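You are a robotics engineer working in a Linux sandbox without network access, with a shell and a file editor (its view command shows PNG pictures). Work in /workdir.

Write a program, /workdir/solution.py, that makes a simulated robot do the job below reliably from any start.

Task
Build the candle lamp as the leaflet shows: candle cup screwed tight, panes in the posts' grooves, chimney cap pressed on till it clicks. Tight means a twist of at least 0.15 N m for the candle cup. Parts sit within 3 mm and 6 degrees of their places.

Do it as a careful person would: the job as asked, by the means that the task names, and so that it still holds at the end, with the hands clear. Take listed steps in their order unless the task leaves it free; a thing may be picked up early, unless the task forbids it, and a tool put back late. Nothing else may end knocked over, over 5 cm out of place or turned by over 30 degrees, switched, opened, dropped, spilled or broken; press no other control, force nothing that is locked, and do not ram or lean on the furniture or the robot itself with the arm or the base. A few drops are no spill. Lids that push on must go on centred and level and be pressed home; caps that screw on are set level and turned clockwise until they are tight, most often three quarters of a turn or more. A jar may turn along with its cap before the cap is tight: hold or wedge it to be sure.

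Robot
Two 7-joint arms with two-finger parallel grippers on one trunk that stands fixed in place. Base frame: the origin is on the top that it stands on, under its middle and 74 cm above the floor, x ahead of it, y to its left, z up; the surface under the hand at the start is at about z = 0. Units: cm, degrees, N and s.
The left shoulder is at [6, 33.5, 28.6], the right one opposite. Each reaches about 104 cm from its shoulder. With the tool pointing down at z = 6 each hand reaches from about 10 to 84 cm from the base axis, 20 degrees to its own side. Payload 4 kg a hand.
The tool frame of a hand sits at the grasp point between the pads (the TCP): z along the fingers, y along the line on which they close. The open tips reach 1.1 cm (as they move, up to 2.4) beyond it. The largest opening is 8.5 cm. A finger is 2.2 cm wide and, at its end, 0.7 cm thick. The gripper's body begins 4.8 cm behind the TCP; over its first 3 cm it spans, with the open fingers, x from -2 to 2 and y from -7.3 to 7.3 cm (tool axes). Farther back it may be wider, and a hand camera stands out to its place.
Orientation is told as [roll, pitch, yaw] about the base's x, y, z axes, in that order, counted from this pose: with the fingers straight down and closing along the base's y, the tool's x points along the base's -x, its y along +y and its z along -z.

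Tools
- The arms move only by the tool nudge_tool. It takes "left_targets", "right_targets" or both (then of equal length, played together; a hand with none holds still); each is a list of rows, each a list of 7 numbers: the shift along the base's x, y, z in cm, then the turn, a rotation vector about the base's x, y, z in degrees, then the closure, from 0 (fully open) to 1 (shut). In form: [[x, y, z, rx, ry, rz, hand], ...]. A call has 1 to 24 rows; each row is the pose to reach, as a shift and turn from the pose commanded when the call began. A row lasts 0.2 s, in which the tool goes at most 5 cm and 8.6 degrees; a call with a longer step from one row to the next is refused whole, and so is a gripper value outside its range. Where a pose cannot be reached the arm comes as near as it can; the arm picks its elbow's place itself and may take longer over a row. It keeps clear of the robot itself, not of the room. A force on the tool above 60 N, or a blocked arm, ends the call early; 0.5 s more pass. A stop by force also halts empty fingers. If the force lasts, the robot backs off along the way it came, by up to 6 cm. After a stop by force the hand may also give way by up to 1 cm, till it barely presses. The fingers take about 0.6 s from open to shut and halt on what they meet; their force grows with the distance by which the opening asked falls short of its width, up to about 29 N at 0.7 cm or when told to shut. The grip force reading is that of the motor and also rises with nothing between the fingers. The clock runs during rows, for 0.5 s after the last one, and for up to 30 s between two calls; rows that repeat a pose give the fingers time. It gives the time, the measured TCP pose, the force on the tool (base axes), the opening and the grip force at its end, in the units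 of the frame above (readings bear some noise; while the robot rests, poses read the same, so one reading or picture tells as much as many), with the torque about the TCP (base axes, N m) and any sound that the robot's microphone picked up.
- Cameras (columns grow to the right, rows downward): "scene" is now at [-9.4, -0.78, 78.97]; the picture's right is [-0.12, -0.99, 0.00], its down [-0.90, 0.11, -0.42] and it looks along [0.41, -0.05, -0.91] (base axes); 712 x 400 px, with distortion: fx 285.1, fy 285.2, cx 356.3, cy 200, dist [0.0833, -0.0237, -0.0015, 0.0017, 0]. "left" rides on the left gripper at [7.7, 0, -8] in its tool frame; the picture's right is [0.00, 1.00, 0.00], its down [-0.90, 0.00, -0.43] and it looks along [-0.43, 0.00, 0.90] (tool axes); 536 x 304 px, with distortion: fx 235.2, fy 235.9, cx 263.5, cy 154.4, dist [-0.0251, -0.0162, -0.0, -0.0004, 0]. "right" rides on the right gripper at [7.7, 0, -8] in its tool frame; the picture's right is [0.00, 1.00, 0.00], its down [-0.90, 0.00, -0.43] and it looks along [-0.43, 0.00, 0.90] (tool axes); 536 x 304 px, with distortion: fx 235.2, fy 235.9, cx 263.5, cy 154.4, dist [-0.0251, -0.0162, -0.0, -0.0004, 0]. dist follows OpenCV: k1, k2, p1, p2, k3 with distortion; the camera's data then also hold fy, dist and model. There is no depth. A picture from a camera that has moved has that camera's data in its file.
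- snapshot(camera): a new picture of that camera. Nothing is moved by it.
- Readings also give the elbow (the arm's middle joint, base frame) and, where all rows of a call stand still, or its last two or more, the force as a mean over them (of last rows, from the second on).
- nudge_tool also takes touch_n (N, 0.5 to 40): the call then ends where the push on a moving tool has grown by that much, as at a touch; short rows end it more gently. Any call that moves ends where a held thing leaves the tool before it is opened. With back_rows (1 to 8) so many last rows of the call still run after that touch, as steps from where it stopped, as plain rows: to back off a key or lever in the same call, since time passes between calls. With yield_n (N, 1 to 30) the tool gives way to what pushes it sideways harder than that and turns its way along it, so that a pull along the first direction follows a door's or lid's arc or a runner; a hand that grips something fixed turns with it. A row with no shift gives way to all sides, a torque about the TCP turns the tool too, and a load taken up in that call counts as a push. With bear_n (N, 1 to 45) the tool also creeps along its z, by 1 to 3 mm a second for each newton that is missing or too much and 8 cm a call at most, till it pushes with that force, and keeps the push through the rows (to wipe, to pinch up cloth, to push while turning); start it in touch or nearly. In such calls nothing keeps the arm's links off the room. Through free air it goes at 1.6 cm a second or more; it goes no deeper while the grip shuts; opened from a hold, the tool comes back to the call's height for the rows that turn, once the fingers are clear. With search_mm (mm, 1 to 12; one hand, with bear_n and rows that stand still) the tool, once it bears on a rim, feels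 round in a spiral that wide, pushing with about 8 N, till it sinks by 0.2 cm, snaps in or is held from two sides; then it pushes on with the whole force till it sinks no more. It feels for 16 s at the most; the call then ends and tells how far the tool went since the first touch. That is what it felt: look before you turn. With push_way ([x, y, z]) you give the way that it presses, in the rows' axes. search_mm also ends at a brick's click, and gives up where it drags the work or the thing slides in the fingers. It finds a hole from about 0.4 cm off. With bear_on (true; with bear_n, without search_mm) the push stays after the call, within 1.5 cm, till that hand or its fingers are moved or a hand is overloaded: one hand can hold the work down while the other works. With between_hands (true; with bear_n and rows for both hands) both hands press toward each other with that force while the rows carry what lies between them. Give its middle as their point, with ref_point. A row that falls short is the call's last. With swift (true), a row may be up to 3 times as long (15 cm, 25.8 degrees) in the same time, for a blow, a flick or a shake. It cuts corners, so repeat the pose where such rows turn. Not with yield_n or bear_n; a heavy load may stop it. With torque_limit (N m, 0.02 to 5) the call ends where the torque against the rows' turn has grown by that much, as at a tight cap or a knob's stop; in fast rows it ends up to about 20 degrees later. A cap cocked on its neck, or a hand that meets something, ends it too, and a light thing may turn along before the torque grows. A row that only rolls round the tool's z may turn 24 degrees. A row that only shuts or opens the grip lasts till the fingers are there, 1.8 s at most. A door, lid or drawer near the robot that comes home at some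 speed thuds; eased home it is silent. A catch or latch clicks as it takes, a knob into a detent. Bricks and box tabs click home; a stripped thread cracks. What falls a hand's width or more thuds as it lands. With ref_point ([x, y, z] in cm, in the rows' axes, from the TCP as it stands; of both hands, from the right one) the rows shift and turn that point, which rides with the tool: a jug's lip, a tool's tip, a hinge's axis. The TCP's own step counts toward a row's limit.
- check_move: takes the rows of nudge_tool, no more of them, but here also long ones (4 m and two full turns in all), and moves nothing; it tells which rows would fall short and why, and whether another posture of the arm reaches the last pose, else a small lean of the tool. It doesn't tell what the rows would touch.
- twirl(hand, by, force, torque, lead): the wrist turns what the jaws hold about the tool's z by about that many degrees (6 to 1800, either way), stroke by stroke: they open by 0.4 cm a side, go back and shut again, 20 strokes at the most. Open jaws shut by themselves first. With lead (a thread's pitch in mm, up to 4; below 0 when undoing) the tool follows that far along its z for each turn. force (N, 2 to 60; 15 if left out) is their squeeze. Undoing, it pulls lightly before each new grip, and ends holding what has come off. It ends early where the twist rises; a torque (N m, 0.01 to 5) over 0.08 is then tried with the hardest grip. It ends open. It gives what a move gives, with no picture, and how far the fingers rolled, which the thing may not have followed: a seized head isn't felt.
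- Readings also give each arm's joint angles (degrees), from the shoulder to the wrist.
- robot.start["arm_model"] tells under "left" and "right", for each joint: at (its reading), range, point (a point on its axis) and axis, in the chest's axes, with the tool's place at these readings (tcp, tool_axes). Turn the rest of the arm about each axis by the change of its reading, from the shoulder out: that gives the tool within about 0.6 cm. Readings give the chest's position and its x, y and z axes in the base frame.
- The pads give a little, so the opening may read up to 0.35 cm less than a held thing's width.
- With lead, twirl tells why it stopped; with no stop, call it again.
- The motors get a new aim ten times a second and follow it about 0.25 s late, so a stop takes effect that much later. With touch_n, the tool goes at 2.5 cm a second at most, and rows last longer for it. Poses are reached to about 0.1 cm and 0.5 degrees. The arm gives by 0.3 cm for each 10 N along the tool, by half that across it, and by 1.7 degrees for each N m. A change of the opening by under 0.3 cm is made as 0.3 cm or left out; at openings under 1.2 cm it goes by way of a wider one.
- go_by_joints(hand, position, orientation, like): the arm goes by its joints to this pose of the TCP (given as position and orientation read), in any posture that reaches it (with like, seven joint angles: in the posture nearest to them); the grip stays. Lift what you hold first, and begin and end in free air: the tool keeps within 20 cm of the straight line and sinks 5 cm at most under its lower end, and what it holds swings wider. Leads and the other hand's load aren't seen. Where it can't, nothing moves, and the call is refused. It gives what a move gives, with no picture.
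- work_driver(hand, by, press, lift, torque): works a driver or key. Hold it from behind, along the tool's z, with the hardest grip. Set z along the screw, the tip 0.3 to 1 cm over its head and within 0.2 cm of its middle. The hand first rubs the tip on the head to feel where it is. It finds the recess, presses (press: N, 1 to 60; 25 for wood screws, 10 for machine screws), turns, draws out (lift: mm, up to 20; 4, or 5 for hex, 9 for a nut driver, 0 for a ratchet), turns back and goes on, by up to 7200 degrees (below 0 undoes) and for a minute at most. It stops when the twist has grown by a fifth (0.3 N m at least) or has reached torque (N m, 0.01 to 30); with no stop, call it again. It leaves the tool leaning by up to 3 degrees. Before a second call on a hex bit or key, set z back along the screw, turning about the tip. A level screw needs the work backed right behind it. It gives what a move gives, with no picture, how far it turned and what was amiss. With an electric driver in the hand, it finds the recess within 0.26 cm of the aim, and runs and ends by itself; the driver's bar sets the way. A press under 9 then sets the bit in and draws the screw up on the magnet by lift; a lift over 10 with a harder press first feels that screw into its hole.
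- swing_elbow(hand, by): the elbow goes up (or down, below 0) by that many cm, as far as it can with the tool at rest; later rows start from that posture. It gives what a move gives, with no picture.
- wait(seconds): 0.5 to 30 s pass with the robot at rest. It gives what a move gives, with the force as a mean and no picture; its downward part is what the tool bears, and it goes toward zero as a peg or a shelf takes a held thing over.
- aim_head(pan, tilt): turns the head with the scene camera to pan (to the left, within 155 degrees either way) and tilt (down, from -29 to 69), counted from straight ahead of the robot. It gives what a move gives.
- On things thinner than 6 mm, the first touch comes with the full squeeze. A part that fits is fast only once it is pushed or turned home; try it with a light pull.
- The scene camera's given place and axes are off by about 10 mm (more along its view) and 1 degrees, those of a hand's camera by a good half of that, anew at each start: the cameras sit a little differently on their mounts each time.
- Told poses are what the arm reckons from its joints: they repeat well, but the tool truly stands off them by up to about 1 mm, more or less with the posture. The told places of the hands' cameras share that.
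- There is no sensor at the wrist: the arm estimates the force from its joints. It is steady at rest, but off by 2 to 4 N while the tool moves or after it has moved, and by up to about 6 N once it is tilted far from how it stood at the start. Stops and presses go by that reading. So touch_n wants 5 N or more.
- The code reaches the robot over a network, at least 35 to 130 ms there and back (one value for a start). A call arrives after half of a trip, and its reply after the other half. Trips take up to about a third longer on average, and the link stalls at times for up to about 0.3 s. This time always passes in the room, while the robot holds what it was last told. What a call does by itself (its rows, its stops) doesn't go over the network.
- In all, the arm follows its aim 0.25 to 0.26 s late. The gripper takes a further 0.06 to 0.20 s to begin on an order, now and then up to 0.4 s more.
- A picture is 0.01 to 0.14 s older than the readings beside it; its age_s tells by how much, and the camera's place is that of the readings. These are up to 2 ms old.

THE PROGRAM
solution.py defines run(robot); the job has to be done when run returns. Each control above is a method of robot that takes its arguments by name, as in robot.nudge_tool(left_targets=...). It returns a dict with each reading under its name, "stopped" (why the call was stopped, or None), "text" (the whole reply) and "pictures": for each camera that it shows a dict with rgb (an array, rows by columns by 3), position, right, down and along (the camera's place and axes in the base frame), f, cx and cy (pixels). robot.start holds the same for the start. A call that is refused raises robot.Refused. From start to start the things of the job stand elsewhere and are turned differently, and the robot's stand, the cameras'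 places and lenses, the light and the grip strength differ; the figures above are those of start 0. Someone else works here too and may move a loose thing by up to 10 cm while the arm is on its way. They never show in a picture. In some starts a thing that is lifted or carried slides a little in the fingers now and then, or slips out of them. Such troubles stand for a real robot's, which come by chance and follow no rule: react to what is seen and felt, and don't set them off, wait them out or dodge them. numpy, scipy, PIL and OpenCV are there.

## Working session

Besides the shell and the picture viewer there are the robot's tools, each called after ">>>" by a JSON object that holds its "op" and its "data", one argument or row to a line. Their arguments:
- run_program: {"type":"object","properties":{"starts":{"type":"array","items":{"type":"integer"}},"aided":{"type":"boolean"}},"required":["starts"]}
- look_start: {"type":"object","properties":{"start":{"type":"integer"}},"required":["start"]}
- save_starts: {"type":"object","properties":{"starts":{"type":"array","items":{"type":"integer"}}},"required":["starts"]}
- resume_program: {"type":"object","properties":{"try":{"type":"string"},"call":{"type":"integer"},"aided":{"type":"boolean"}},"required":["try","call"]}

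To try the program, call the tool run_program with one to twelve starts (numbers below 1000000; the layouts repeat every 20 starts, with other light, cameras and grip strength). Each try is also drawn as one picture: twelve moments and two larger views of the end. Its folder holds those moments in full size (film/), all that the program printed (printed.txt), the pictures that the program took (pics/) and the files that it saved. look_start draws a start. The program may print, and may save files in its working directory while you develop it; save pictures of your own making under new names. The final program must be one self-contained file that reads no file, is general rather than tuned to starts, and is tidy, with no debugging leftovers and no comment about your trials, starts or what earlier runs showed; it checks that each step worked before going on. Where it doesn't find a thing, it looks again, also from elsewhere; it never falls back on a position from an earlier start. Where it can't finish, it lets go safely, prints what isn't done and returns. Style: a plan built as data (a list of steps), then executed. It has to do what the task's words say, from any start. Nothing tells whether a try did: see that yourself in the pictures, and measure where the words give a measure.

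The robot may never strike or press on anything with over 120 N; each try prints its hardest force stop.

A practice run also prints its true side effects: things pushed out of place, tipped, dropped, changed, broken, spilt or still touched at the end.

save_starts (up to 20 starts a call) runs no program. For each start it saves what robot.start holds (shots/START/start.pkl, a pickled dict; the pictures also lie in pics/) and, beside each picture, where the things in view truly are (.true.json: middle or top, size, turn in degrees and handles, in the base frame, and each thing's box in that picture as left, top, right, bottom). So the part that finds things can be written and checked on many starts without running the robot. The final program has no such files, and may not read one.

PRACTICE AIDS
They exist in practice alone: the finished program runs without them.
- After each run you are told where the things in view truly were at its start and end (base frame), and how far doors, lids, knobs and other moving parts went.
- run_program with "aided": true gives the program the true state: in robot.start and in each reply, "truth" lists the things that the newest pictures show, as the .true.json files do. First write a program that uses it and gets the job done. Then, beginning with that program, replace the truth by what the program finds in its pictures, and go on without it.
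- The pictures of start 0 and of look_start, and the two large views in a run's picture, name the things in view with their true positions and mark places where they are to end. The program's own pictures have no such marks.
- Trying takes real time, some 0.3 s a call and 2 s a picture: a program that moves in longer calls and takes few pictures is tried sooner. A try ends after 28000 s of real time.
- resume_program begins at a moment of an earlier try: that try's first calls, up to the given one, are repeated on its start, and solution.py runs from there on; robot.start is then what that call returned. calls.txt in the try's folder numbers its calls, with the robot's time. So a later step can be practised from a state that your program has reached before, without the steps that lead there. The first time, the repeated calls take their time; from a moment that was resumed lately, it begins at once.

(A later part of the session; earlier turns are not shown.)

```bash
cd /workdir && sed -n 1,420p solution.py
```

```text
"""Builds the candle lamp: dish, cup, candle, posts, panes, top frame, roof and chimney cap.

Lengths are in cm and angles in degrees. A pose is a 4 x 4 matrix in the robot's base frame.
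"""
from contextlib import suppress
from dataclasses import dataclass, replace
from functools import cached_property
from itertools import islice

import cv2
import numpy as np
from scipy.optimize import least_squares, linear_sum_assignment
from scipy.spatial.transform import Rotation


class Trouble(Exception):
    """A step did not go as planned."""


class Slipped(Trouble):
    """The held part has left the fingers."""


# ---------------------------------------------------------------- poses

def pose(x=0.0, y=0.0, z=0.0, yaw=0.0, pitch=0.0, roll=0.0):
    """The pose, or array of poses, with this place and these turns about z, y and x."""
    x, y, z, yaw, pitch, roll = np.broadcast_arrays(x, y, z, yaw, pitch, roll)
    angles = np.stack([yaw, pitch, roll], -1).reshape(-1, 3)
    out = np.zeros(x.shape + (4, 4))
    out[..., :3, :3] = Rotation.from_euler('ZYX', angles, degrees=True).as_matrix().reshape(x.shape + (3, 3))
    out[..., :, 3] = np.stack([x, y, z, np.ones(x.shape)], -1)
    return out


def unpose(T):
    """x, y, z, yaw, pitch and roll of a pose."""
    return np.r_[T[:3, 3], Rotation.from_matrix(T[:3, :3]).as_euler('ZYX', degrees=True)]


def shifted(T, dx=0.0, dy=0.0, dz=0.0):
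    return pose(dx, dy, dz) @ T


def carry(T, points):
    """Points given in the frame T (or in each of several), in the frame that T is given in."""
    return points @ np.swapaxes(T[..., :3, :3], -1, -2) + T[..., None, :3, 3]


def wrap(angle, period=360.0):
    return (angle + period / 2) % period - period / 2


def norm(v):
    return np.linalg.norm(v, axis=-1)


def unit(v):
    return v / np.maximum(norm(v), 1e-9)[..., None]


def turn_between(A, B):
    return Rotation.from_matrix(B[:3, :3] @ A[:3, :3].T).as_rotvec(degrees=True)


def tilt_of(T):
    return np.degrees(np.arccos(np.clip(T[2, 2], -1, 1)))


inv = np.linalg.inv
DOWN = np.diag([-1.0, 1.0, -1.0, 1.0])      # the tool's axes with the fingers straight down



# ---------------------------------------------------------------- the parts' shapes

UP = np.array([0.0, 0.0, 1.0])


def ring(width, depth, z, corner=0.0, at=(0.0, 0.0)):
    """The outline of a rectangle with round corners, anticlockwise."""
    count = 1 if corner == 0 else 8 if 2 * corner > width - 1e-6 else 3
    angle = (np.arange(4 * count) + 0.5) * np.pi / 2 / count
    way = np.c_[np.cos(angle), np.sin(angle)]
    xy = np.sign(way) * [width / 2 - corner, depth / 2 - corner] + way * corner / np.cos(np.pi / 4 / count)
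    return np.c_[xy + at, np.full(len(xy), z)]


def circle(diameter, z):
    return ring(diameter, diameter, z, diameter / 2)


class Shape:
    """Convex solids, which hide things, and points on their edges, which are looked for in pictures."""

    def __init__(self, spacing=0.4):
        self.spacing, self.solids, self.corners = spacing, [], []
        self.edges = np.zeros((0, 14))      # point, direction, two face normals, outline only, bright side

    def edge(self, a, b, face, other_face, outline=False, bright=0):
        count = max(1, round(norm(b - a) / self.spacing))
        points = a + (b - a) * (np.arange(count)[:, None] + 0.5) / count
        rest = np.r_[unit(b - a), face, other_face, outline, bright]
        self.edges = np.vstack([self.edges, np.c_[points, np.tile(rest, (count, 1))]])
        return self

    def solid(self, low, high, edges='low high side', bright=0, hollow=False):
        """The solid between two outlines; bright is 1 if its top is brighter than what is next to it."""
        sides = unit(np.cross(np.roll(low, -1, 0) - low, high - low))
        normals = np.vstack([sides, UP, -UP])
        if not hollow:
            self.solids.append(np.c_[normals, (normals * np.vstack([low, high[0], low[0]])).sum(1)])
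        self.corners.append(np.vstack([low, high]))
        for i, side in enumerate(sides):
            after = (i + 1) % len(low)
            if 'low' in edges:
                self.edge(low[i], low[after], side, -UP)
            if 'high' in edges:
                self.edge(high[i], high[after], side, UP, bright=bright)
            if 'side' in edges:
                self.edge(low[i], high[i], side, sides[i - 1], outline=len(low) > 4)
        return self

    def block(self, width, depth, low, high, corner=0.0, at=(0.0, 0.0), **options):
        return self.solid(ring(width, depth, low, corner, at), ring(width, depth, high, corner, at), **options)

    def cylinder(self, diameter, low, high, **options):
        return self.solid(circle(diameter, low), circle(diameter, high), **options)

    @cached_property
    def balls(self):
        """Small balls (x, y, z, radius) spread over the edges."""
        points = np.vstack([self.edges[::5, :3]] + [corners[::1 + len(corners) // 16] for corners in self.corners])
        return np.c_[points, np.full(len(points), 0.1)]

    def hole(self, outline, bright=-1):
        for a, b in zip(outline, np.roll(outline, -1, 0)):
            self.edge(a, b, UP, UP, bright=bright)
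        return self


CORNERS = 4.1 * np.array([(-1, -1), (1, -1), (1, 1), (-1, 1)])      # a post at the n-th is turned by n quarters
RACKED = {'post rack': ('post', pose([-7.5, -2.5, 2.5, 7.5], [-2, 2, -2, 2], 1.3)),
          'pane rack': ('pane', pose([-7.5, -2.5, 2.5, 7.5], 0, 1.2, 90))}


def make_shapes():
    foot = Shape().block(11.4, 11.4, 0, 2.0, 0.5, edges='high', bright=1).cylinder(0.6, 2.0, 3.3, edges='')
    frame = Shape().block(11.4, 11.4, 0, 1.2, 0.5, edges='high', bright=1).hole(ring(5.2, 5.2, 1.2))
    for corner in CORNERS:
        foot.hole(ring(1, 1, 2.0, at=corner))
        frame.hole(ring(1.12, 1.12, 1.2, at=corner))
    post = Shape().block(1.8, 1.8, 1.1, 12.6, bright=1)
    post.block(0.9, 0.9, 0, 1.1, edges='low side').block(1, 1, 12.6, 13.6, edges='high side', bright=1)
    for out in np.eye(3)[:2]:
        for side in (-1, 1):
            lip = 0.9 * out + 0.21 * side * np.cross(UP, out)
            post.edge(lip + 1.1 * UP, lip + 12.6 * UP, out, out, bright=-side)
    ends = Shape(0.8).block(1.8, 1.8, 1.1, 12.6, edges='side')      # a post with the weight on its ends' edges
    ends.spacing = 0.15
    ends.block(1.8, 1.8, 1.1, 12.6, edges='low high').block(1, 1, 12.6, 13.6, edges='high side')
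    roof = Shape().block(12.4, 12.4, 0.8, 1.12, edges='high').cylinder(2.98, 3.7, 6.6, edges='high side')
    roof.solid(ring(12.4, 12.4, 1.12), ring(3.4, 3.4, 3.7), edges='side high')
    cap = Shape().cylinder(3.4, 0, 1.2, edges='low side').cylinder(4.38, 1.2, 1.3, edges='high')
    cap.solid(circle(4.38, 1.3), circle(0.6, 2.15), edges='side')
    dish = Shape().solid(circle(4.35, 0), circle(4.5, 0.9), edges='low high', hollow=True)
    dish.cylinder(4.3, 0, 0.2, edges='').hole(circle(4.14, 0.9), 0).hole(circle(0.72, 0.2)[::2], 0)
    cup = Shape().cylinder(1.6, 0, 1.6, edges='low side').cylinder(2.7, 1.6, 3.0).hole(circle(2.07, 3.0))
    pads = Shape(0.1).hole(carry(pose(1.1, 0, 0.3, pitch=90), ring(3.36, 1.15, 0)), bright=0)
    return {'pads': pads, 'foot': foot, 'frame': frame, 'post': post, 'post ends': ends, 'roof': roof, 'cap': cap,
            'dish': dish, 'cup': cup, 'candle': Shape().cylinder(2.0, 0, 4.52),
            'pane': Shape().block(7.1, 0.3, 0, 11.3),
            'post rack': Shape(0.6).block(19, 7.5, 0, 2.4, 0.5, edges='low high'),
            'pane rack': Shape(0.6).block(20, 9, 0, 2.8, 0.5, edges='low high')}


SHAPES = make_shapes()


class Part:
    """A thing with a pose: in the base frame, or in that of the part or arm that carries it."""

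    def __init__(self, kind, local, parent=None, shape=None):
        self.kind, self.shape, self.local, self.parent = kind, SHAPES.get(kind, shape), local, parent
        self.dips = [[], [], [], []]        # of a post: how dark a line each of its faces has shown

    @property
    def at(self):
        return self.local if self.parent is None else self.parent.at @ self.local

    def rides_on(self, other):
        return self is other or self.parent is other or isinstance(self.parent, Part) and self.parent.rides_on(other)


# ---------------------------------------------------------------- pictures and fitting shapes to them

def finger_shape(opening):
    """Boxes in the tool frame that cover the fingers as the hand's camera sees them."""
    y, tip, hand = opening / 2, tip_length(opening), Shape()
    for s in (-1, 1):
        hand.solid(ring(2.4, 1.5, tip - 3.9, at=(0, s * (y + 0.7))),
                   ring(2.4, 0.9, tip + 0.1, at=(0, s * (y + 0.4))), '')
        hand.solid(ring(4.0, 8.0, -7.5, at=(0, s * 4.2)), ring(3.2, 3.0, tip - 3.6, at=(0, s * (y + 1.4))), '')
    return hand


def tones_of(colours, table):
    """Brightness, redness and yellowness against the table's colour; shade is warmer than full light."""
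    ratio = np.log((colours.clip(0) + 6) / (table + 6))
    mix = np.array([[1 / 3, 1, 0], [1 / 3, -1, 1], [1 / 3, 0, -1]]) + np.array([0, 0.06, 0.11]) / 3
    return (ratio @ mix).astype(np.float32)


class View:
    """A picture with its camera; mount is the part that stands for the error of the camera's told pose."""

    def __init__(self, picture, mount, hand=None):
        self.rgb, self.mount = picture['rgb'], mount
        self.hand = hand                        # the tool's pose and the opening, for a hand's camera
        self.lens = np.array([picture['f'], picture.get('fy', picture['f'])]), np.array([picture['cx'], picture['cy']])
        self.bend = np.array(picture.get('dist', np.zeros(5)), float)
        self.told = np.eye(4)
        axes = np.array([picture['right'], picture['down'], picture['along']], float).T
        self.told[:3, :3], self.told[:3, 3] = Rotation.from_matrix(axes).as_matrix(), picture['position']
        self.fingers = [] if hand is None else [Part('fingers', hand[0], shape=finger_shape(hand[1]))]

    @property
    def at(self):
        return self.told @ self.mount.local

    def pixels(self, points, frame=np.eye(4)):
        """Where points given in that frame show; those behind or far beside the camera fall outside."""
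        q = carry(inv(self.at) @ frame, points)
        xy = np.clip(q[..., :2] / np.maximum(q[..., 2:], 1e-3), -1.7, 1.7)
        x, y = xy[..., 0], xy[..., 1]
        k1, k2, p1, p2, k3 = self.bend
        r = np.minimum(x * x + y * y, 3.0)
        scale = 1 + r * (k1 + r * (k2 + r * k3))
        bent = np.stack([x * scale + 2 * p1 * x * y + p2 * (r + 2 * x * x),
                         y * scale + 2 * p2 * x * y + p1 * (r + 2 * y * y)], -1)
        return bent * self.lens[0] + self.lens[1]

    def inside(self, uv, margin=2):
        return ((uv > margin) & (uv < np.array(self.rgb.shape[1::-1]) - 1 - margin)).all(-1)

    def colours(self, uv, image=None):
        image = self.rgb.astype(np.float32) if image is None else image
        grid = uv.reshape(-1, uv.shape[-2], 2).astype(np.float32)
        out = cv2.remap(image, grid, None, cv2.INTER_CUBIC, borderMode=cv2.BORDER_REPLICATE)
        return out.reshape(uv.shape[:-1] + image.shape[2:])

    def sees(self, points, things):
        """Which of the points are in the picture and not hidden by the fingers or the things."""
        seen = self.inside(self.pixels(points))
        for thing in things + self.fingers:
            index = np.flatnonzero(seen)
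            back = inv(thing.at)
            start, eye = carry(back, points[index]), (back @ self.at)[:3, 3]
            for planes in thing.shape.solids if len(index) else ():
                depth = planes[:, 3] - 0.03 - start @ planes[:, :3].T
                rate = (eye - start) @ planes[:, :3].T
                share = depth / np.where(np.abs(rate) < 1e-9, 1e-9, rate)
                enter = np.where(rate < 0, share, 0).max(1)
                leave = np.where(rate >= 0, share, 1).min(1)
                seen[index[enter < leave]] = False
        return seen

    def covered_by(self, things):
        """The pixels in which these things or the fingers show."""
        mask = np.zeros(self.rgb.shape[:2], np.uint8)
        for thing in things + self.fingers:
            for corners in thing.shape.corners:
                if thing in self.fingers or carry(inv(self.at) @ thing.at, corners)[:, 2].min() > 1:
                    outline = cv2.convexHull(np.rint(self.pixels(corners, thing.at)).astype(np.int32))
                    cv2.fillConvexPoly(mask, outline, 1)
        return mask > 0

    def from_above(self, image, z, hidden):
        """The image laid on the map at this height, and the cells that it shows."""
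        uv = self.pixels(np.stack([MAP_X, MAP_Y, np.full(MAP_X.shape, z)], -1))
        return self.colours(uv, image), self.inside(uv) & (self.colours(uv, hidden.astype(np.float32)) < 0.1)

    @cached_property
    def tones(self):
        return tones_of(cv2.GaussianBlur(self.rgb.astype(np.float32), (0, 0), 0.7), self.mount.table)

    def visible_edges(self, part, things):
        edges, frame = part.shape.edges, part.at
        sight = unit((inv(frame) @ self.at)[:3, 3] - edges[:, :3])
        front, other = (edges[:, 6:9] * sight).sum(1) > 0, (edges[:, 9:12] * sight).sum(1) > 0
        keep = np.where(edges[:, 12] > 0, front != other, front | other)
        edges = edges[keep & (np.abs((edges[:, 3:6] * sight).sum(1)) < 0.985)]
        return edges[self.sees(carry(frame, edges[:, :3]), things)]

    def steps_near(self, edges, frame, reach):
        """For each edge point: its pixel, its normal, and the offsets and strengths of colour steps along that."""
        uv = self.pixels(edges[:, :3], frame)
        along = unit(self.pixels(edges[:, :3] + 0.01 * edges[:, 3:6], frame) - uv)
        normal = np.c_[along[:, 1], -along[:, 0]]
        offsets = np.arange(-np.ceil(reach) - 2, np.ceil(reach) + 2.1, 0.5)
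        line = uv[:, None] + offsets[:, None] * normal[:, None]
        strip = self.colours(np.stack([line + k * along[:, None] for k in (-1, 0, 1)])).mean(0)
        change = (strip[:, 3:] + strip[:, 2:-1] - strip[:, 1:-2] - strip[:, :-3]) / 2
        size = norm(change)
        left, middle, right = size[:, :-2], size[:, 1:-1], size[:, 2:]
        where = offsets[2:-3] + 0.25 + 0.25 * (left - right) / np.minimum(left - 2 * middle + right, -1e-6)
        contrast = middle / (norm(strip[:, 2:-3] + strip[:, 3:-2]) / 2 + 40)
        wrong_way = change[:, 1:-1].sum(-1) * edges[:, 13:] < 0
        strength = np.clip((contrast - 0.02) / 0.1, 0, 1) * (middle >= left) * (middle > right)
        strength = strength * np.where(wrong_way, 0.1, 1) * self.inside(line[:, 2:-3], 1)
        best = np.argsort(-strength * (1 + contrast), 1)[:, :3 + int(reach) // 2]
        return uv, normal, np.take_along_axis(where, best, 1), np.take_along_axis(strength, best, 1)


def agreement(moves, offsets, strengths, blur):
    """How well each colour step agrees with its edge point, once that has moved so far along its normal."""
    return strengths * np.exp(-0.5 * ((offsets - moves[..., None]) / blur) ** 2)


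def fit(views, things, free, search=True, parts=None):
    """Moves the free parts until their edges lie on those in the views, and gives the share that then does.

    free maps a part to how unsure its pose is: along its own x, y and z, and in yaw, pitch and roll.
    """
    parts = parts or [thing for thing in things if any(thing.rides_on(moved) for moved in free)]
    first = {part: part.local for part in free}
    axes = [(part, k, doubt[k]) for part, doubt in free.items() for k in range(6) if doubt[k]]
    random = np.random.default_rng(0)

    def put(x):
        change = {part: np.zeros(6) for part in free}
        for (part, k, doubt), value in zip(axes, x):
            change[part][k] = doubt * value
        for part in free:
            part.local = first[part] @ pose(*change[part])

    x, share = np.zeros(len(axes)), 0.0
    for spread in (1.0, 0.3, 0, 0) if search else (0, 0):
        groups = [(view, part, view.visible_edges(part, things)) for view in views for part in parts]
        groups += [(view, Part('pads', view.hand[0]), SHAPES['pads'].edges)
                   for view in views if view.mount in free and view.hand[1] < 0.05]
        groups = [group for group in groups if len(group[2])]
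        if not groups:
            return 0.0
        spots = []
        for nudge in np.vstack([0.01 * np.eye(len(x)), 0 * x]):
            put(x + nudge)
            spots.append(np.vstack([view.pixels(edges[:, :3], part.at) for view, part, edges in groups]))
        rates = (np.array(spots[:-1]) - spots[-1]) / 0.01
        reach = float(np.clip(2.2 * spread * np.percentile(np.sqrt((rates ** 2).sum((0, 2)) / 2), 80), 3, 24))
        found = [view.steps_near(edges, part.at, reach) for view, part, edges in groups]
        _, normals, offsets, strengths = (np.concatenate(column) for column in zip(*found))
        J = (rates * normals).sum(-1).T
        weight = min(1.0, 60 / len(J))
        tries = np.zeros((1, len(x)))
        if spread:
            tries = random.normal(size=(1200, len(x))) * spread * random.uniform(0.2, 1.3, (1200, 1))
            some = slice(None, None, 1 + len(J) // 250)
            merit = agreement(tries @ J[some].T, offsets[some], strengths[some], max(1.2, reach / 8)).max(-1).mean(-1)
            tries = np.vstack([tries[np.argsort(-merit)[:10]], 0 * x])
        for blur in (1.5, 1.2, 0.9, 0.7, 0.6, 0.6):
            match = agreement(tries @ J.T, offsets, strengths, blur)
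            match = weight * match / (match.sum(-1, keepdims=True) + 0.1) / 0.35 ** 2
            stiffness = np.einsum('tn,ni,nj->tij', match.sum(-1), J, J) + np.eye(len(x))
            tries = np.linalg.solve(stiffness, ((match * offsets).sum(-1) @ J - x)[..., None])[..., 0]
        shares = agreement(tries @ J.T, offsets, strengths, 0.7).max(-1).mean(-1)
        best = (shares - 0.004 * ((x + tries) ** 2).sum(1)).argmax()
        x, share = x + tries[best], shares[best]
        put(x)
    return float(share)


def fit_from(starts, view, things, part, doubt, lead=0.03, enough=1.0, parts=None):
    """Fits one part from each of these changes of its pose, and keeps the best outcome; the first has a lead."""
    first, best = part.local, (-1.0, None)
    for number, start in enumerate(starts):
        if best[0] < enough:
            part.local = first @ start
            share = fit([view], things, {part: doubt}, parts=parts) - lead * (number > 0)
            best = max(best, (share, part.local), key=lambda outcome: outcome[0])
    share, part.local = best
    return share

# ---------------------------------------------------------------- the arms

SHOULDER = {'left': np.array([6.0, 33.5, 28.6]), 'right': np.array([6.0, -33.5, 28.6])}
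UPPER_ARM, FOREARM, HAND = 42.08, 31.43, 30.95
FULL_OPENING = 8.5
CAMERA = np.array([[6.3, 0.0, -10.0]])       # the middle of a hand's camera and its bracket, in the tool frame


def posture(side, T, swivel=8.0):
    """Joint angles, elbow and wrist for tool poses, with the elbow up and swung a little outward."""
    mirror = np.array([1.0, -1.0 if side == 'left' else 1.0, 1.0])
    R = T[..., :3, :3] * mirror[:, None] * mirror
    reach = T[..., :3, 3] * mirror - HAND * R[..., 2] - SHOULDER['right']
    span = norm(reach)[..., None]
    q4 = np.degrees(np.arccos(np.clip((span[..., 0] ** 2 - UPPER_ARM ** 2 - FOREARM ** 2)
                                      / (2 * UPPER_ARM * FOREARM), -1, 1)))
    ahead = reach / span
    up = unit([0, 0, 1.0] - ahead[..., 2:] * ahead)
    along = np.minimum((span ** 2 + UPPER_ARM ** 2 - FOREARM ** 2) / (2 * span), UPPER_ARM)
    swing = np.cos(np.radians(swivel)) * up + np.sin(np.radians(swivel)) * np.cross(ahead, up)
    elbow = along * ahead + np.sqrt(UPPER_ARM ** 2 - along ** 2) * swing
    q1 = np.degrees(np.arctan2(elbow[..., 1], elbow[..., 0]))
    q2 = np.degrees(np.arccos(np.clip(elbow[..., 2] / UPPER_ARM, -1, 1)))
    backward = np.abs(wrap(q1 - np.degrees(np.arctan2(reach[..., 1], reach[..., 0])))) > 100
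    q1, q2 = np.where(backward, wrap(q1 + 180), q1), np.where(backward, -q2, q2)
    upper = pose(yaw=q1, pitch=q2)[..., :3, :3]
    fore = np.einsum('...ij,...i->...j', upper, reach - elbow)
    q3 = -np.degrees(np.arctan2(fore[..., 1], fore[..., 0]))
    W = np.swapaxes(upper @ pose(yaw=-q3, pitch=q4)[..., :3, :3], -1, -2) @ R * [-1, -1, 1]
    q5 = -np.degrees(np.arctan2(W[..., 1, 2], W[..., 0, 2]))
    q6 = np.degrees(np.arccos(np.clip(W[..., 2, 2], -1, 1)))
    q7 = -np.degrees(np.arctan2(W[..., 2, 1], -W[..., 2, 0]))
    return (np.stack([q1, q2, q3, q4, q5, q6, q7], -1),
            (elbow + SHOULDER['right']) * mirror, (reach + SHOULDER['right']) * mirror)


def links(T, elbow, wrist):
```

```bash
cd /workdir && sed -n 420,900p solution.py
```

```text
def links(T, elbow, wrist):
    """Points along the forearm and the hand."""
    share = np.linspace(0, 1, 5)[:, None]
    elbow, wrist, tcp = elbow[..., None, :], wrist[..., None, :], T[..., None, :3, 3]
    return np.concatenate([elbow + share * (wrist - elbow), wrist + share[1:] * (tcp - wrist)], -2)


def slack_of(side, T):
    """How much the arm keeps of a comfortable distance from its joints' ends and the other arm's shoulder.

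    1 is all of it, below 0 none.
    """
    q, elbow, wrist = posture(side, T)
    low, low_ease = np.array([[-165, -115, -165, 14, -125, 12, -166], [20, 15, 20, 16, 40, 20, 25]])
    high, high_ease = np.array([[165, 115, 165, 143.5, 125, 114, 166], [20, 15, 20, 5, 40, 10, 25]])
    apart = np.concatenate([links(T, elbow, wrist), carry(T, CAMERA)], -2) - SHOULDER[side] * [1, -1, 1]
    apart[..., 2] = np.minimum(apart[..., 2] + 6, 0)
    joints = np.minimum((q - low) / low_ease, (high - q) / high_ease).min(-1)
    return np.minimum(np.minimum(joints, (norm(apart).min(-1) - 13) / 3), 1.0)


def tip_length(opening):
    """How far the finger tips stand beyond the TCP."""
    return -3.27 + np.sqrt(5.712 ** 2 - (opening / 2 - 0.49) ** 2)


def between(A, B, step=4.8, turn=8.3, yaw_laps=0):
    """Poses from A (left out) to B in even steps; yaw_laps adds whole turns about the vertical."""
    a, b = unpose(A @ DOWN), unpose(B @ DOWN)
    change = np.r_[b[:3] - a[:3], wrap(b[3:] - a[3:]) + [360 * yaw_laps, 0, 0]]
    count = max(1, int(np.ceil(max(norm(change[:3]) / step, norm(change[3:]) / turn) - 1e-6)))
    return list(pose(*(a + np.arange(1, count + 1)[:, None] / count * change).T) @ DOWN)


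class Arm:
    """One arm: its readings, the pose last commanded, and what it holds."""

    def __init__(self, robot, side):
        self.robot, self.side = robot, side
        self.mount = Part('mount', np.eye(4))   # how its camera's true pose differs from the told one
        self.held = None                        # the part in the fingers
        self.pinch = None                       # where in the tool frame they took hold of it
        self.taken_at = None                    # the tool's pose as they did
        self.failures = []                      # tool poses that it has not reached or that did not work
        self.sounds = []
        self.read(robot.start)
        self.aim = self.at.copy()
        self.opening = self.width

    def read(self, reply):
        roll, pitch, yaw = reply[self.side + '_orientation']
        self.at = pose(*reply[self.side + '_position'], yaw, pitch, roll) @ DOWN
        self.width = reply[self.side + '_grip_width']
        self.twist = reply[self.side + '_wrist_torque'][2]
        self.joints = np.array(reply[self.side + '_joint angles'], float)
        self.elbow = np.array(reply[self.side + '_elbow'], float)
        if reply.get('heard'):
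            self.sounds.append(str(reply['heard']))

    def play(self, poses, **options):
        """Runs through the poses, one a row. Gives None, or 'touch', 'short' or 'stop' if it ended early."""
        poses = [T for A, B in zip([self.aim, *poses], poses) for T in between(A, B, 4.95, 8.5)]
        closure = float(np.clip(1 - self.opening / FULL_OPENING, 0, 1))
        while poses:
            rows, turned, last = [], 0.0, self.aim
            for T in poses[:24]:
                turned += norm(turn_between(last, T))
                if turned > 175:
                    break
                rows.append([*map(float, np.r_[T[:3, 3] - self.aim[:3, 3], turn_between(self.aim, T)]), closure])
                last = T
            reply = self.robot.nudge_tool(**{self.side + '_targets': rows}, **options)
            self.read(reply)
            if reply['stopped'] and "on the row's line" in reply['stopped']:
                way = last[:3, 3] - self.aim[:3, 3]
                got = (self.at[:3, 3] - self.aim[:3, 3]) @ way / max(way @ way, 1e-9)
                self.aim = shifted(self.aim, *(got * way))
                if norm((self.at - self.aim)[:3, 3]) > 0.25:        # the hand has given way
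                    self.aim = self.at.copy()
                return 'touch'
            if reply['stopped'] or any('out of reach' in key for key in reply):
                self.aim = self.at.copy()
                if self.held and 'left the tool' in (reply['stopped'] or ''):
                    raise Slipped('the %s slipped out' % self.held.kind)
                return 'stop' if reply['stopped'] else 'short'
            self.aim, poses = last, poses[len(rows):]
        return None

    def move(self, T, step=4.8, settle=0, **options):
        return self.play(between(self.aim, T, step) + [T] * settle, **options)

    def rise(self, dz, step=4.8, **options):
        return self.move(shifted(self.aim, dz=dz), step, **options)

    def grip(self, opening):
        self.opening = opening
        return self.play([self.aim])

    def true_up(self):
        """In free air: makes up for any gap between the pose commanded and the one that the arm rests in."""
        goal = self.aim
        for rested in (False, True):
            if norm((self.at - goal)[:3, 3]) > 0.2 or norm(turn_between(self.at, goal)) > 0.8:
                self.aim = self.at.copy() if rested else goal
                self.move(goal)

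    def flipped(self):
        """Whether the shoulder has swung over backward on the way, which leaves its first joint little room."""
        return abs(self.joints[1]) > 15 and abs(wrap(self.joints[0] - posture(self.side, self.aim)[0][0])) > 90

    def raise_elbow(self):
        """Turning the hand swings the elbow aside; this puts it back up."""
        sunk = posture(self.side, self.aim)[1][2] - self.elbow[2]
        if sunk > 2.5:
            self.read(self.robot.swing_elbow(hand=self.side, by=float(sunk)))

    def look(self):
        picture = self.robot.snapshot(camera=self.side)['pictures'][self.side]
        return View(picture, self.mount, (self.at, self.width))

    def jump(self, T):
        """Goes by the joints, which also gives the arm its usual posture."""
        x, y, z, yaw, pitch, roll = map(float, unpose(T @ DOWN))
        try:
            reply = self.robot.go_by_joints(hand=self.side, position=[x, y, z], orientation=[roll, pitch, yaw],
                                            like=[float(q) for q in posture(self.side, T)[0]])
        except self.robot.Refused:
            return False
        self.read(reply)
        arrived = not reply['stopped'] and norm(self.at[:3, 3] - T[:3, 3]) < 0.4
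        self.aim = T.copy() if arrived else self.at.copy()
        return arrived


# ---------------------------------------------------------------- free space and travel

CELL = 0.5
TALLEST = 26.5      # the height of the leaflets
MAP_X, MAP_Y = np.meshgrid(np.arange(-25, 75, CELL), np.arange(-100, 100, CELL), indexing='ij')


def body_heights():
    """The robot's own mast and arm columns as a height map."""
    heights = np.zeros(MAP_X.shape)
    heights[np.hypot(MAP_X - 1, MAP_Y) < 6.5] = 12
    heights[(MAP_X < 9) & (MAP_X > -12) & (np.abs(MAP_Y) < 3.5)] = 14
    pole = (MAP_X < 4) & (MAP_X > -12) & (np.abs(MAP_Y) < 2.5)
    heights[pole] = 14 + 5 * (4 - MAP_X[pole])
    for shoulder in SHOULDER.values():
        heights[np.hypot(MAP_X - shoulder[0], MAP_Y - shoulder[1]) < 5.2] = 36
    return heights


def heights_of(things):
    heights = np.zeros(MAP_X.shape)
    for thing in things:
        for corners in thing.shape.corners:
            points = carry(thing.at, corners)
            cells = np.rint((points[:, 1::-1] - [MAP_Y[0, 0], MAP_X[0, 0]]) / CELL * 16).astype(np.int32)
            outline = cv2.fillConvexPoly(np.zeros(MAP_X.shape, np.uint8), cv2.convexHull(cells), 1, shift=4)
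            heights = np.maximum(heights, outline * points[:, 2].max())
    return heights


def hand_balls(opening):
    """Balls (x, y, z, radius) in the tool frame that cover fingers, gripper, camera and wrist."""
    y, tip = opening / 2, tip_length(opening)
    pivot = np.array([0, 5.2 + 0.08 * opening, -6.6 - 0.2 * opening, 1.6])
    knuckle = np.array([0, y + 2.1, tip - 5.5, 1.4])
    half = [(x, y + 0.35, tip - 0.4, 0.4) for x in (-0.7, 0, 0.7)]
    half += [(x, y + 0.68, tip - back, 0.7) for x in (-0.45, 0.45) for back in (1.3, 2.4, 3.6)]
    half += [knuckle, (knuckle + pivot) / 2, pivot, (0, 1.6, -6.8, 2), (0, 2.2, -8.5, 2.1),
             (7.9, 1.2, -9.9, 1.9), (6.2, 2.5, -15.2, 2)]
    middle = [(-4.3, 0, -9.6, 1.9), (5.3, 0, -11.5, 1), (0, 0, -12, 4.2), (0, 0, -16, 4), (0, 0, -20, 4),
              (0, 0, -25, 4.6), (0, 0, -31, 5)]
    return np.vstack([half, np.array(half) * [1, -1, 1, 1], middle])


class Space:
    """Distances to what stands on the table, from a map of its heights."""

    def __init__(self, heights):
        heights = np.ceil(np.minimum(heights, 60) * 2) / 2
        heights = np.where(heights > 22, np.ceil(heights / 3) * 3, heights)
        self.levels = np.unique(heights[heights > 0])
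        self.gaps = np.stack([cv2.distanceTransform((heights < level).astype(np.uint8), cv2.DIST_L2, 5)
                              for level in self.levels], -1) * CELL - CELL / 2

    def clearance(self, T, balls, table=True):
        """The smallest gap between the balls, riding with each tool pose, and the table or anything on it."""
        points = carry(T, balls[:, :3])
        i = np.clip(np.rint((points[..., 0] - MAP_X[0, 0]) / CELL).astype(int), 0, MAP_X.shape[0] - 1)
        j = np.clip(np.rint((points[..., 1] - MAP_Y[0, 0]) / CELL).astype(int), 0, MAP_X.shape[1] - 1)
        beside, above = self.gaps[i, j], (points[..., 2:] - self.levels).astype(np.float32)
        gap = np.where(beside > 0, np.hypot(beside, np.maximum(above, 0)), np.maximum(above, -1)).min(-1)
        gap = np.where(table | (balls[:, 3] > 1), np.minimum(gap, points[..., 2]), gap)
        return (gap - balls[:, 3]).min(-1)


def routes(start, goal, height, side):
    """Ways from start to goal that rise to this height, cross over and come down.

    At the end of its reach the arm cannot rise far, so there some of the ways slant toward its shoulder.
    """
    inward = [SHOULDER[side][:2] - T[:2, 3] for T in (start, goal)]
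    for slant in (0, 0.5) if max(map(norm, inward)) > 62 else (0,):
        up, over = (shifted(T, *(unit(way) * slant * rise * (norm(way) > 62)), rise) if rise > 0.5 else T
                    for T, way in zip((start, goal), inward) for rise in [height - T[2, 3]])
        first = [] if up is start else between(start, up) + [up]
        last = [] if over is goal else [over] + between(over, goal)
        chord = (over - up)[:2, 3]
        across = unit(np.array([-chord[1], chord[0]]))
        for laps in (0, -1, 1):
            for bulge in (0, 7, -7, 15, -15) if norm(chord) > 4 else (0,):
                middle = np.array(between(up, over, 4.8 / (1 + 3.2 * abs(bulge) / max(norm(chord), 1)), yaw_laps=laps))
                share = np.arange(1, len(middle) + 1) / len(middle)
                middle[:, :2, 3] += bulge * np.sin(np.pi * share)[:, None] * across
                yield np.array(first + list(middle) + last), len(first), len(first) + len(middle)


def balls_of(arm, slide=0.0):
    """Balls in the tool frame that cover the hand and what it holds, once that has slid down by so much."""
    balls = hand_balls(max(arm.opening, arm.width))
    if arm.held:
        load, where = arm.held.shape.balls, inv(arm.at) @ shifted(arm.held.at, dz=-slide)
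        balls = np.vstack([balls, np.c_[carry(where, load[:, :3]), load[:, 3]]])
    return balls


def best_route(arm, goal, space):
    """The shortest of the ways that keep clear of everything and within the joints' limits, and its slack."""
    best, balls, sagging = (np.inf, None), balls_of(arm), balls_of(arm, 1.5)
    ends = min(space.clearance(np.array([arm.aim, goal]), balls).min(), 2.0)
    lowest = min(arm.aim[2, 3], goal[2, 3])
    for height in np.arange(lowest, max(arm.aim[2, 3], goal[2, 3], 42) + 1, 3.0):
        for path, begin, end in routes(arm.aim, goal, height, arm.side):
            if len(path) * 0.02 > best[0]:
                continue
            rolls = np.r_[arm.joints[6], posture(arm.side, path)[0][:, 6]]
            slack = slack_of(arm.side, path).min() - (np.abs(np.diff(rolls)).max() > 120) * 5
            lacks = np.r_[0.0, 2.5 - space.clearance(path[begin:end - 1], sagging),
                          ends - 0.1 - space.clearance(np.r_[path[:begin], path[end - 1:]], balls)]
            cost = lacks.max() + 3 * max(0.0, -slack) + len(path) * 0.02
            if cost < best[0]:
                best = (cost, path, slack)
    return best[1:]


def make_room(other, arm, path, space):
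    """Moves the other arm to its own side if this path comes near it."""
    busy = links(path[::2], *posture(arm.side, path[::2])[1:]).reshape(-1, 3)

    def distance(T):
        return norm(links(T, *posture(other.side, T)[1:])[..., None, :] - busy).min((-1, -2))

    if distance(other.aim) > 22:
        return
    outward = 1 if other.side == 'left' else -1
    bearing = outward * np.arange(10, 131, 15.0)
    x, y, _ = SHOULDER[other.side]
    spots = pose(x + 30 * np.cos(np.radians(bearing)), y + 30 * np.sin(np.radians(bearing)), 38, bearing + 180) @ DOWN
    merit = np.minimum(distance(spots), 30) - 0.02 * np.abs(bearing)
    if merit.max() > distance(other.aim) + 2:
        travel(other, spots[merit.argmax()], space)


def travel(arm, goal, space, other=None):
    """Takes the tool, and what it holds, to the goal through free air."""
    path, slack = best_route(arm, goal, space)
    if other is not None:
        make_room(other, arm, path, space)
    start, ended = arm.aim, 'short'
    if slack > -0.3:
        ended = arm.play([*path, goal])
    if ended == 'short' or ended is None and arm.flipped() and not arm.held:
        height = 27 - min(0.0, (carry(arm.aim, balls_of(arm)[:, :3])[:, 2] - arm.aim[2, 3]).min())
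        arm.rise(max(0.0, height - arm.aim[2, 3]))
        stops = [shifted(goal, dz=max(0.0, above - goal[2, 3])) for above in (height, height - 4, height - 8)]
        if any(arm.at[2, 3] > height - 6 and arm.jump(stop) for stop in stops) or ended is None:
            ended = arm.move(goal, settle=1)
    if ended is not None:
        arm.failures += [start, goal]
        raise Trouble('the %s arm does not get through' % arm.side)
    arm.raise_elbow()
    arm.true_up()


# ---------------------------------------------------------------- finding the parts

TONES = {       # the least and the most brightness, redness and yellowness, against the table's
    'wood': ((-0.35, 0.085, 0.19), (0.8, 0.25, 0.45)),
    'rack': ((-1.3, 0.05, -0.1), (0.22, 0.8, 1.5)),
    'brass': ((-1.3, -0.2, 0.4), (1.3, 0.25, 1.3)),
    'gleam': ((0.5, -0.4, -0.1), (1.5, 0.12, 1.3)),
    'white': ((0.32, -0.3, -0.2), (1.5, 0.0, 0.12)),
    'grey': ((-1.1, -0.2, -0.35), (0.35, -0.035, 0.0)),
    'table': ((-1.1, -0.045, -0.1), (0.42, 0.055, 0.13)),
}
LOOKS = {       # tones, the height at which they are looked for, outline there, symmetry
    'foot': (['wood'], 2.0, ring(11.4, 11.4, 0), 90),
    'frame': (['wood'], 1.2, ring(11.4, 11.4, 0), 90),
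    'post rack': (['rack'], 2.4, ring(19, 7.5, 0), 180),
    'pane rack': (['rack'], 2.8, ring(20, 9, 0), 180),
    'roof': (['grey'], 1.0, ring(12.4, 12.4, 0), 90),
    'candle': (['white'], 4.3, circle(2.0, 0), 0),
    'cap': (['brass', 'gleam'], 1.3, circle(4.4, 0), 0),
    'dish': (['brass', 'gleam'], 0.7, circle(4.5, 0), 0),
    'cup': (['brass', 'gleam'], 2.6, circle(2.7, 0), 0),
}


def likeness(tones, names):
    """From 0 to 1: how much each pixel has one of these tones."""
    soft = np.array([0.15, 0.03, 0.05], np.float32)
    return np.max([np.clip(np.minimum(tones - TONES[name][0], TONES[name][1] - tones) / soft + 0.5, 0, 1).prod(-1)
                   for name in names], 0).astype(np.float32)


def measure_table(views):
    """Tells each camera the colour that the table has in its pictures."""
    for mount in {view.mount for view in views}:
        samples = []
        for view in views:
            if view.mount is mount:
                image, seen = view.from_above(view.rgb.astype(np.float32), 0, view.covered_by([]))
                samples.append(image[seen & (MAP_X > 2) & (MAP_X < 45)])
        samples = np.vstack(samples)
        hues = tones_of(samples, np.median(samples, 0))[:, 1:] / [0.02, 0.04]
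        close = norm(hues[::len(hues) // 100 + 1, None] - hues) < 1
        mount.table = np.median(samples[close[close.sum(1).argmax()]], 0)


def tone_map(views, names, z, things=()):
    """For each map cell: how much it has these tones at this height, and how many views show it."""
    total, count = np.zeros(MAP_X.shape, np.float32), np.zeros(MAP_X.shape, np.float32)
    for view in views:
        image, seen = view.from_above(likeness(view.tones, names), z, view.covered_by(list(things)))
        total, count = total + image * seen, count + seen
    return total / (count + 0.2), count


def stencil(outline, yaw, middle):
    """A filter that gives the mean within an outline less that around it; its middle has a weight of its own."""
    size = int((norm(outline).max() + 1.5) / CELL)
    grid = np.stack(np.meshgrid(*[np.arange(-size, size + 1) * CELL] * 2, indexing='ij'), -1)
    outline = carry(pose(yaw=yaw), outline)[:, :2]
    way = unit(np.roll(outline, -1, 0) - outline)
    beyond = ((grid[..., None, :] - outline) * np.c_[way[:, 1], -way[:, 0]]).sum(-1).max(-1)
    within = np.where(beyond < -3.3, middle, 1.0) * (beyond < -0.1)
    around = (beyond > 0.3) & (beyond < 1.4)
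    return (within / within.clip(0).sum() - 0.7 * around / around.sum()).astype(np.float32)


def candidates(views, kind, things, region, count=4, level=0.0):
    """The spots in the region at which the tones best suit such a part standing at this level, with their merits."""
    names, z, outline, symmetry = LOOKS[kind]
    tones = tone_map(views, names, level + z, things)[0]
    yaws = np.arange(0, symmetry, 7.5) if symmetry else [0.0]
    middle = {'foot': 5.0, 'frame': -3.0}.get(kind, 1.0)
    merits = np.array([cv2.filter2D(tones, -1, stencil(outline, yaw, middle)) for yaw in yaws]) * region
    for _ in range(count):
        k, i, j = np.unravel_index(merits.argmax(), merits.shape)
        if merits[k, i, j] > 0.25:
            yield pose(MAP_X[i, j], MAP_Y[i, j], 0, yaws[k]), float(merits[k, i, j])
        merits[:, np.hypot(MAP_X - MAP_X[i, j], MAP_Y - MAP_Y[i, j]) < norm(outline).min() + 1] = 0


def on_table(kind, doubt):
    """How unsure the pose of a part is that stands on the table."""
    return [doubt, doubt, 0, 10 * doubt if LOOKS[kind][3] else 0, 0, 0]


def relocate(views, part, others, group, region, doubt=0.4):
    """Puts the part, with the group that it carries, where the views show it standing. False if they do not."""
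    best, found, old = 0.25, None, part.local
    symmetry = LOOKS[part.kind][3]
    rival, lead = {'dish': ('cap', -0.1), 'cap': ('dish', 0.1)}.get(part.kind, (None, 0))
    top = ([part] + [thing for kind in ('frame', 'roof') for thing in group if thing.kind == kind])[-1]
    spots = list(candidates(views, top.kind, others, region, level=(inv(old) @ top.at)[2, 3]))
    for where, merit in spots + [(old, 0.5)] * (part.kind == 'foot' and len(group) > 1):
        if merit ** 0.5 < best:
            continue
        turned = wrap(unpose(where)[3] - unpose(old)[3], symmetry or 360)
        part.local = pose(*where[:3, 3], unpose(old)[3] + turned)
        share = fit(views, others + group, {part: on_table(part.kind, doubt)})
        if share * merit ** 0.5 > best:
            double = Part(rival, where)
            if not rival or share > fit(views, others + [double], {double: on_table(rival, doubt)}) + lead:
                best, found = share * merit ** 0.5, part.local
    part.local = old if found is None else found
    return found is not None


def find_fallen(views, part, things, lamp):
    """Puts the part where the views show it lying on the lamp, as it may after a slip. False if they do not."""
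    best, found, old, heights = 0.4, None, part.local, heights_of(lamp)
    level, doubt = heights.max() - 0.7, np.add(on_table(part.kind, 0.4), [0, 0, 0.5, 0, 9, 9])
    for where, _ in candidates(views, part.kind, [], heights > 0, 2, level):
        part.local = shifted(where, dz=level)
        share = fit(views, things, {part: doubt})
        if share > best and tilt_of(part.local) < 30:
            best, found = share, part.local
    part.local = old if found is None else found
    return found is not None


def find(views, kind, things, region, doubt=0.4):
    """The part of this kind that stands in the region, followed by what it holds; empty if there is none."""
    part = Part(kind, np.eye(4))
    held, places = RACKED.get(kind, (None, []))
    group = [part] + [Part(held, place, part) for place in places]
    return group if relocate(views, part, things, group, region, doubt) else []


def turn_post(views, things, post):
    """Turns a post so that its grooves lie where the views so far show a dark line. True if that changed it."""
    lines = np.stack(np.broadcast_arrays(0.91, np.linspace(-0.7, 0.7, 15)[:, None], np.arange(3.0, 12.1)), -1)
    for quarter, dips in enumerate(post.dips):
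        points = carry(post.at @ pose(yaw=90 * quarter), lines)
        for view in views:
            sight = unit((inv(post.at @ pose(0, 0, 8, 90 * quarter)) @ view.at)[:2, 3])
            seen = view.sees(points[2::5].reshape(-1, 3), things).reshape(3, -1).all(0)
            if sight[0] > 0.5 and seen.sum() >= 3:
                grey = np.log(view.colours(view.pixels(points)).sum(-1).clip(0) + 20)[:, seen]
                banks = np.minimum(np.maximum.accumulate(grey, 0), np.maximum.accumulate(grey[::-1], 0)[::-1])
                dips.append(np.median((banks - grey)[4:11].max(0)))
    darkness = np.array([np.mean(np.minimum(dips + [0.15], 0.4)) for dips in post.dips])
    quarters = (darkness + np.roll(darkness, -1)).argmax()
    post.local, post.dips = post.local @ pose(yaw=90 * quarters), post.dips[quarters:] + post.dips[:quarters]
    return quarters != 0


def calibrate(views, plates):
    """Finds how the hands' cameras truly sit, from the corners of square plates that many views show."""
    sightings = []
    for plate in plates:
        corners = plate.shape.corners[0]
        for view in views:
            copy = Part(plate.kind, plate.at)
            if view.sees(carry(plate.at, corners), []).mean() > 0.7:
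                if fit([view], [copy], {copy: [1.0, 1.0, 0.8, 3, 0, 0]}) > 0.55:
                    sightings.append((view, plate, corners, view.pixels(corners, copy.at)))
    mounts = list({view.mount: None for view in views})
    first = [plate.local for plate in plates]

    def misses(x):
        for k, mount in enumerate(mounts):
            mount.local = pose(*x[6 * k:6 * k + 6])
        for plate, start, (dx, dy, yaw) in zip(plates, first, x[6 * len(mounts):].reshape(-1, 3)):
            plate.local = start @ pose(dx, dy, 0, yaw)
        return np.concatenate([(view.pixels(corners, plate.at) - uv).ravel() for view, plate, corners, uv in sightings]
                              + [x[:6 * len(mounts)] * 2, x * 0.01])

    misses(least_squares(misses, np.zeros(6 * len(mounts) + 3 * len(plates)), loss='soft_l1').x)


def solid_cells(cells):
    """These cells of the map without specks and slivers."""
    return cv2.morphologyEx(cells.astype(np.uint8), cv2.MORPH_OPEN, np.ones((4, 4))) > 0


def clutter_heights(views, things):
    """A height map, on the safe side, of all that is on the table besides these things."""
    table, count = tone_map(views, ['table'], 0.5, things)
    explained = cv2.dilate(heights_of(things).astype(np.float32), np.ones((9, 9))) > 0
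    explained |= (cv2.dilate(body_heights().astype(np.float32), np.ones((9, 9))) > 0) | (MAP_X < 0)
    busy = (table < 0.2) & ~explained
    white = solid_cells(busy) & (MAP_X > 25) & (tone_map(views, ['white'], 0.5, things)[0] > 0.3)
    labels, stats = cv2.connectedComponentsWithStats(white.astype(np.uint8))[1:3]
    paper = ((labels > 0) & (stats[labels, cv2.CC_STAT_AREA] * CELL ** 2 > 30)).astype(np.uint8)
    leaflets = np.maximum.accumulate(cv2.morphologyEx(paper, cv2.MORPH_CLOSE, np.ones((1, 17))) > 0, 0)
    heights = np.minimum(3.0 * CELL * np.cumsum(leaflets, 0), TALLEST) + 18.0 * solid_cells(busy & ~leaflets)
    return np.where((count == 0) & ~explained, TALLEST, heights)


# ---------------------------------------------------------------- what is known of the table

SURVEY_HEIGHT = 31.5
ROSETTE = [(0, 0, -110), (0, 0, 0), (0, 0, 110)]        # ahead, to the arm's own side, roll of the hand
AROUND = [(-11, 13, 100), (-8, 30, 0), (12, 24, -100), (14, 4, -20)]
FARTHER = [(18, 14, 110), (-20, 2, 0), (-22, 20, -90), (4, 36, 90), (20, 30, 0), (0, 14, -110)]
```

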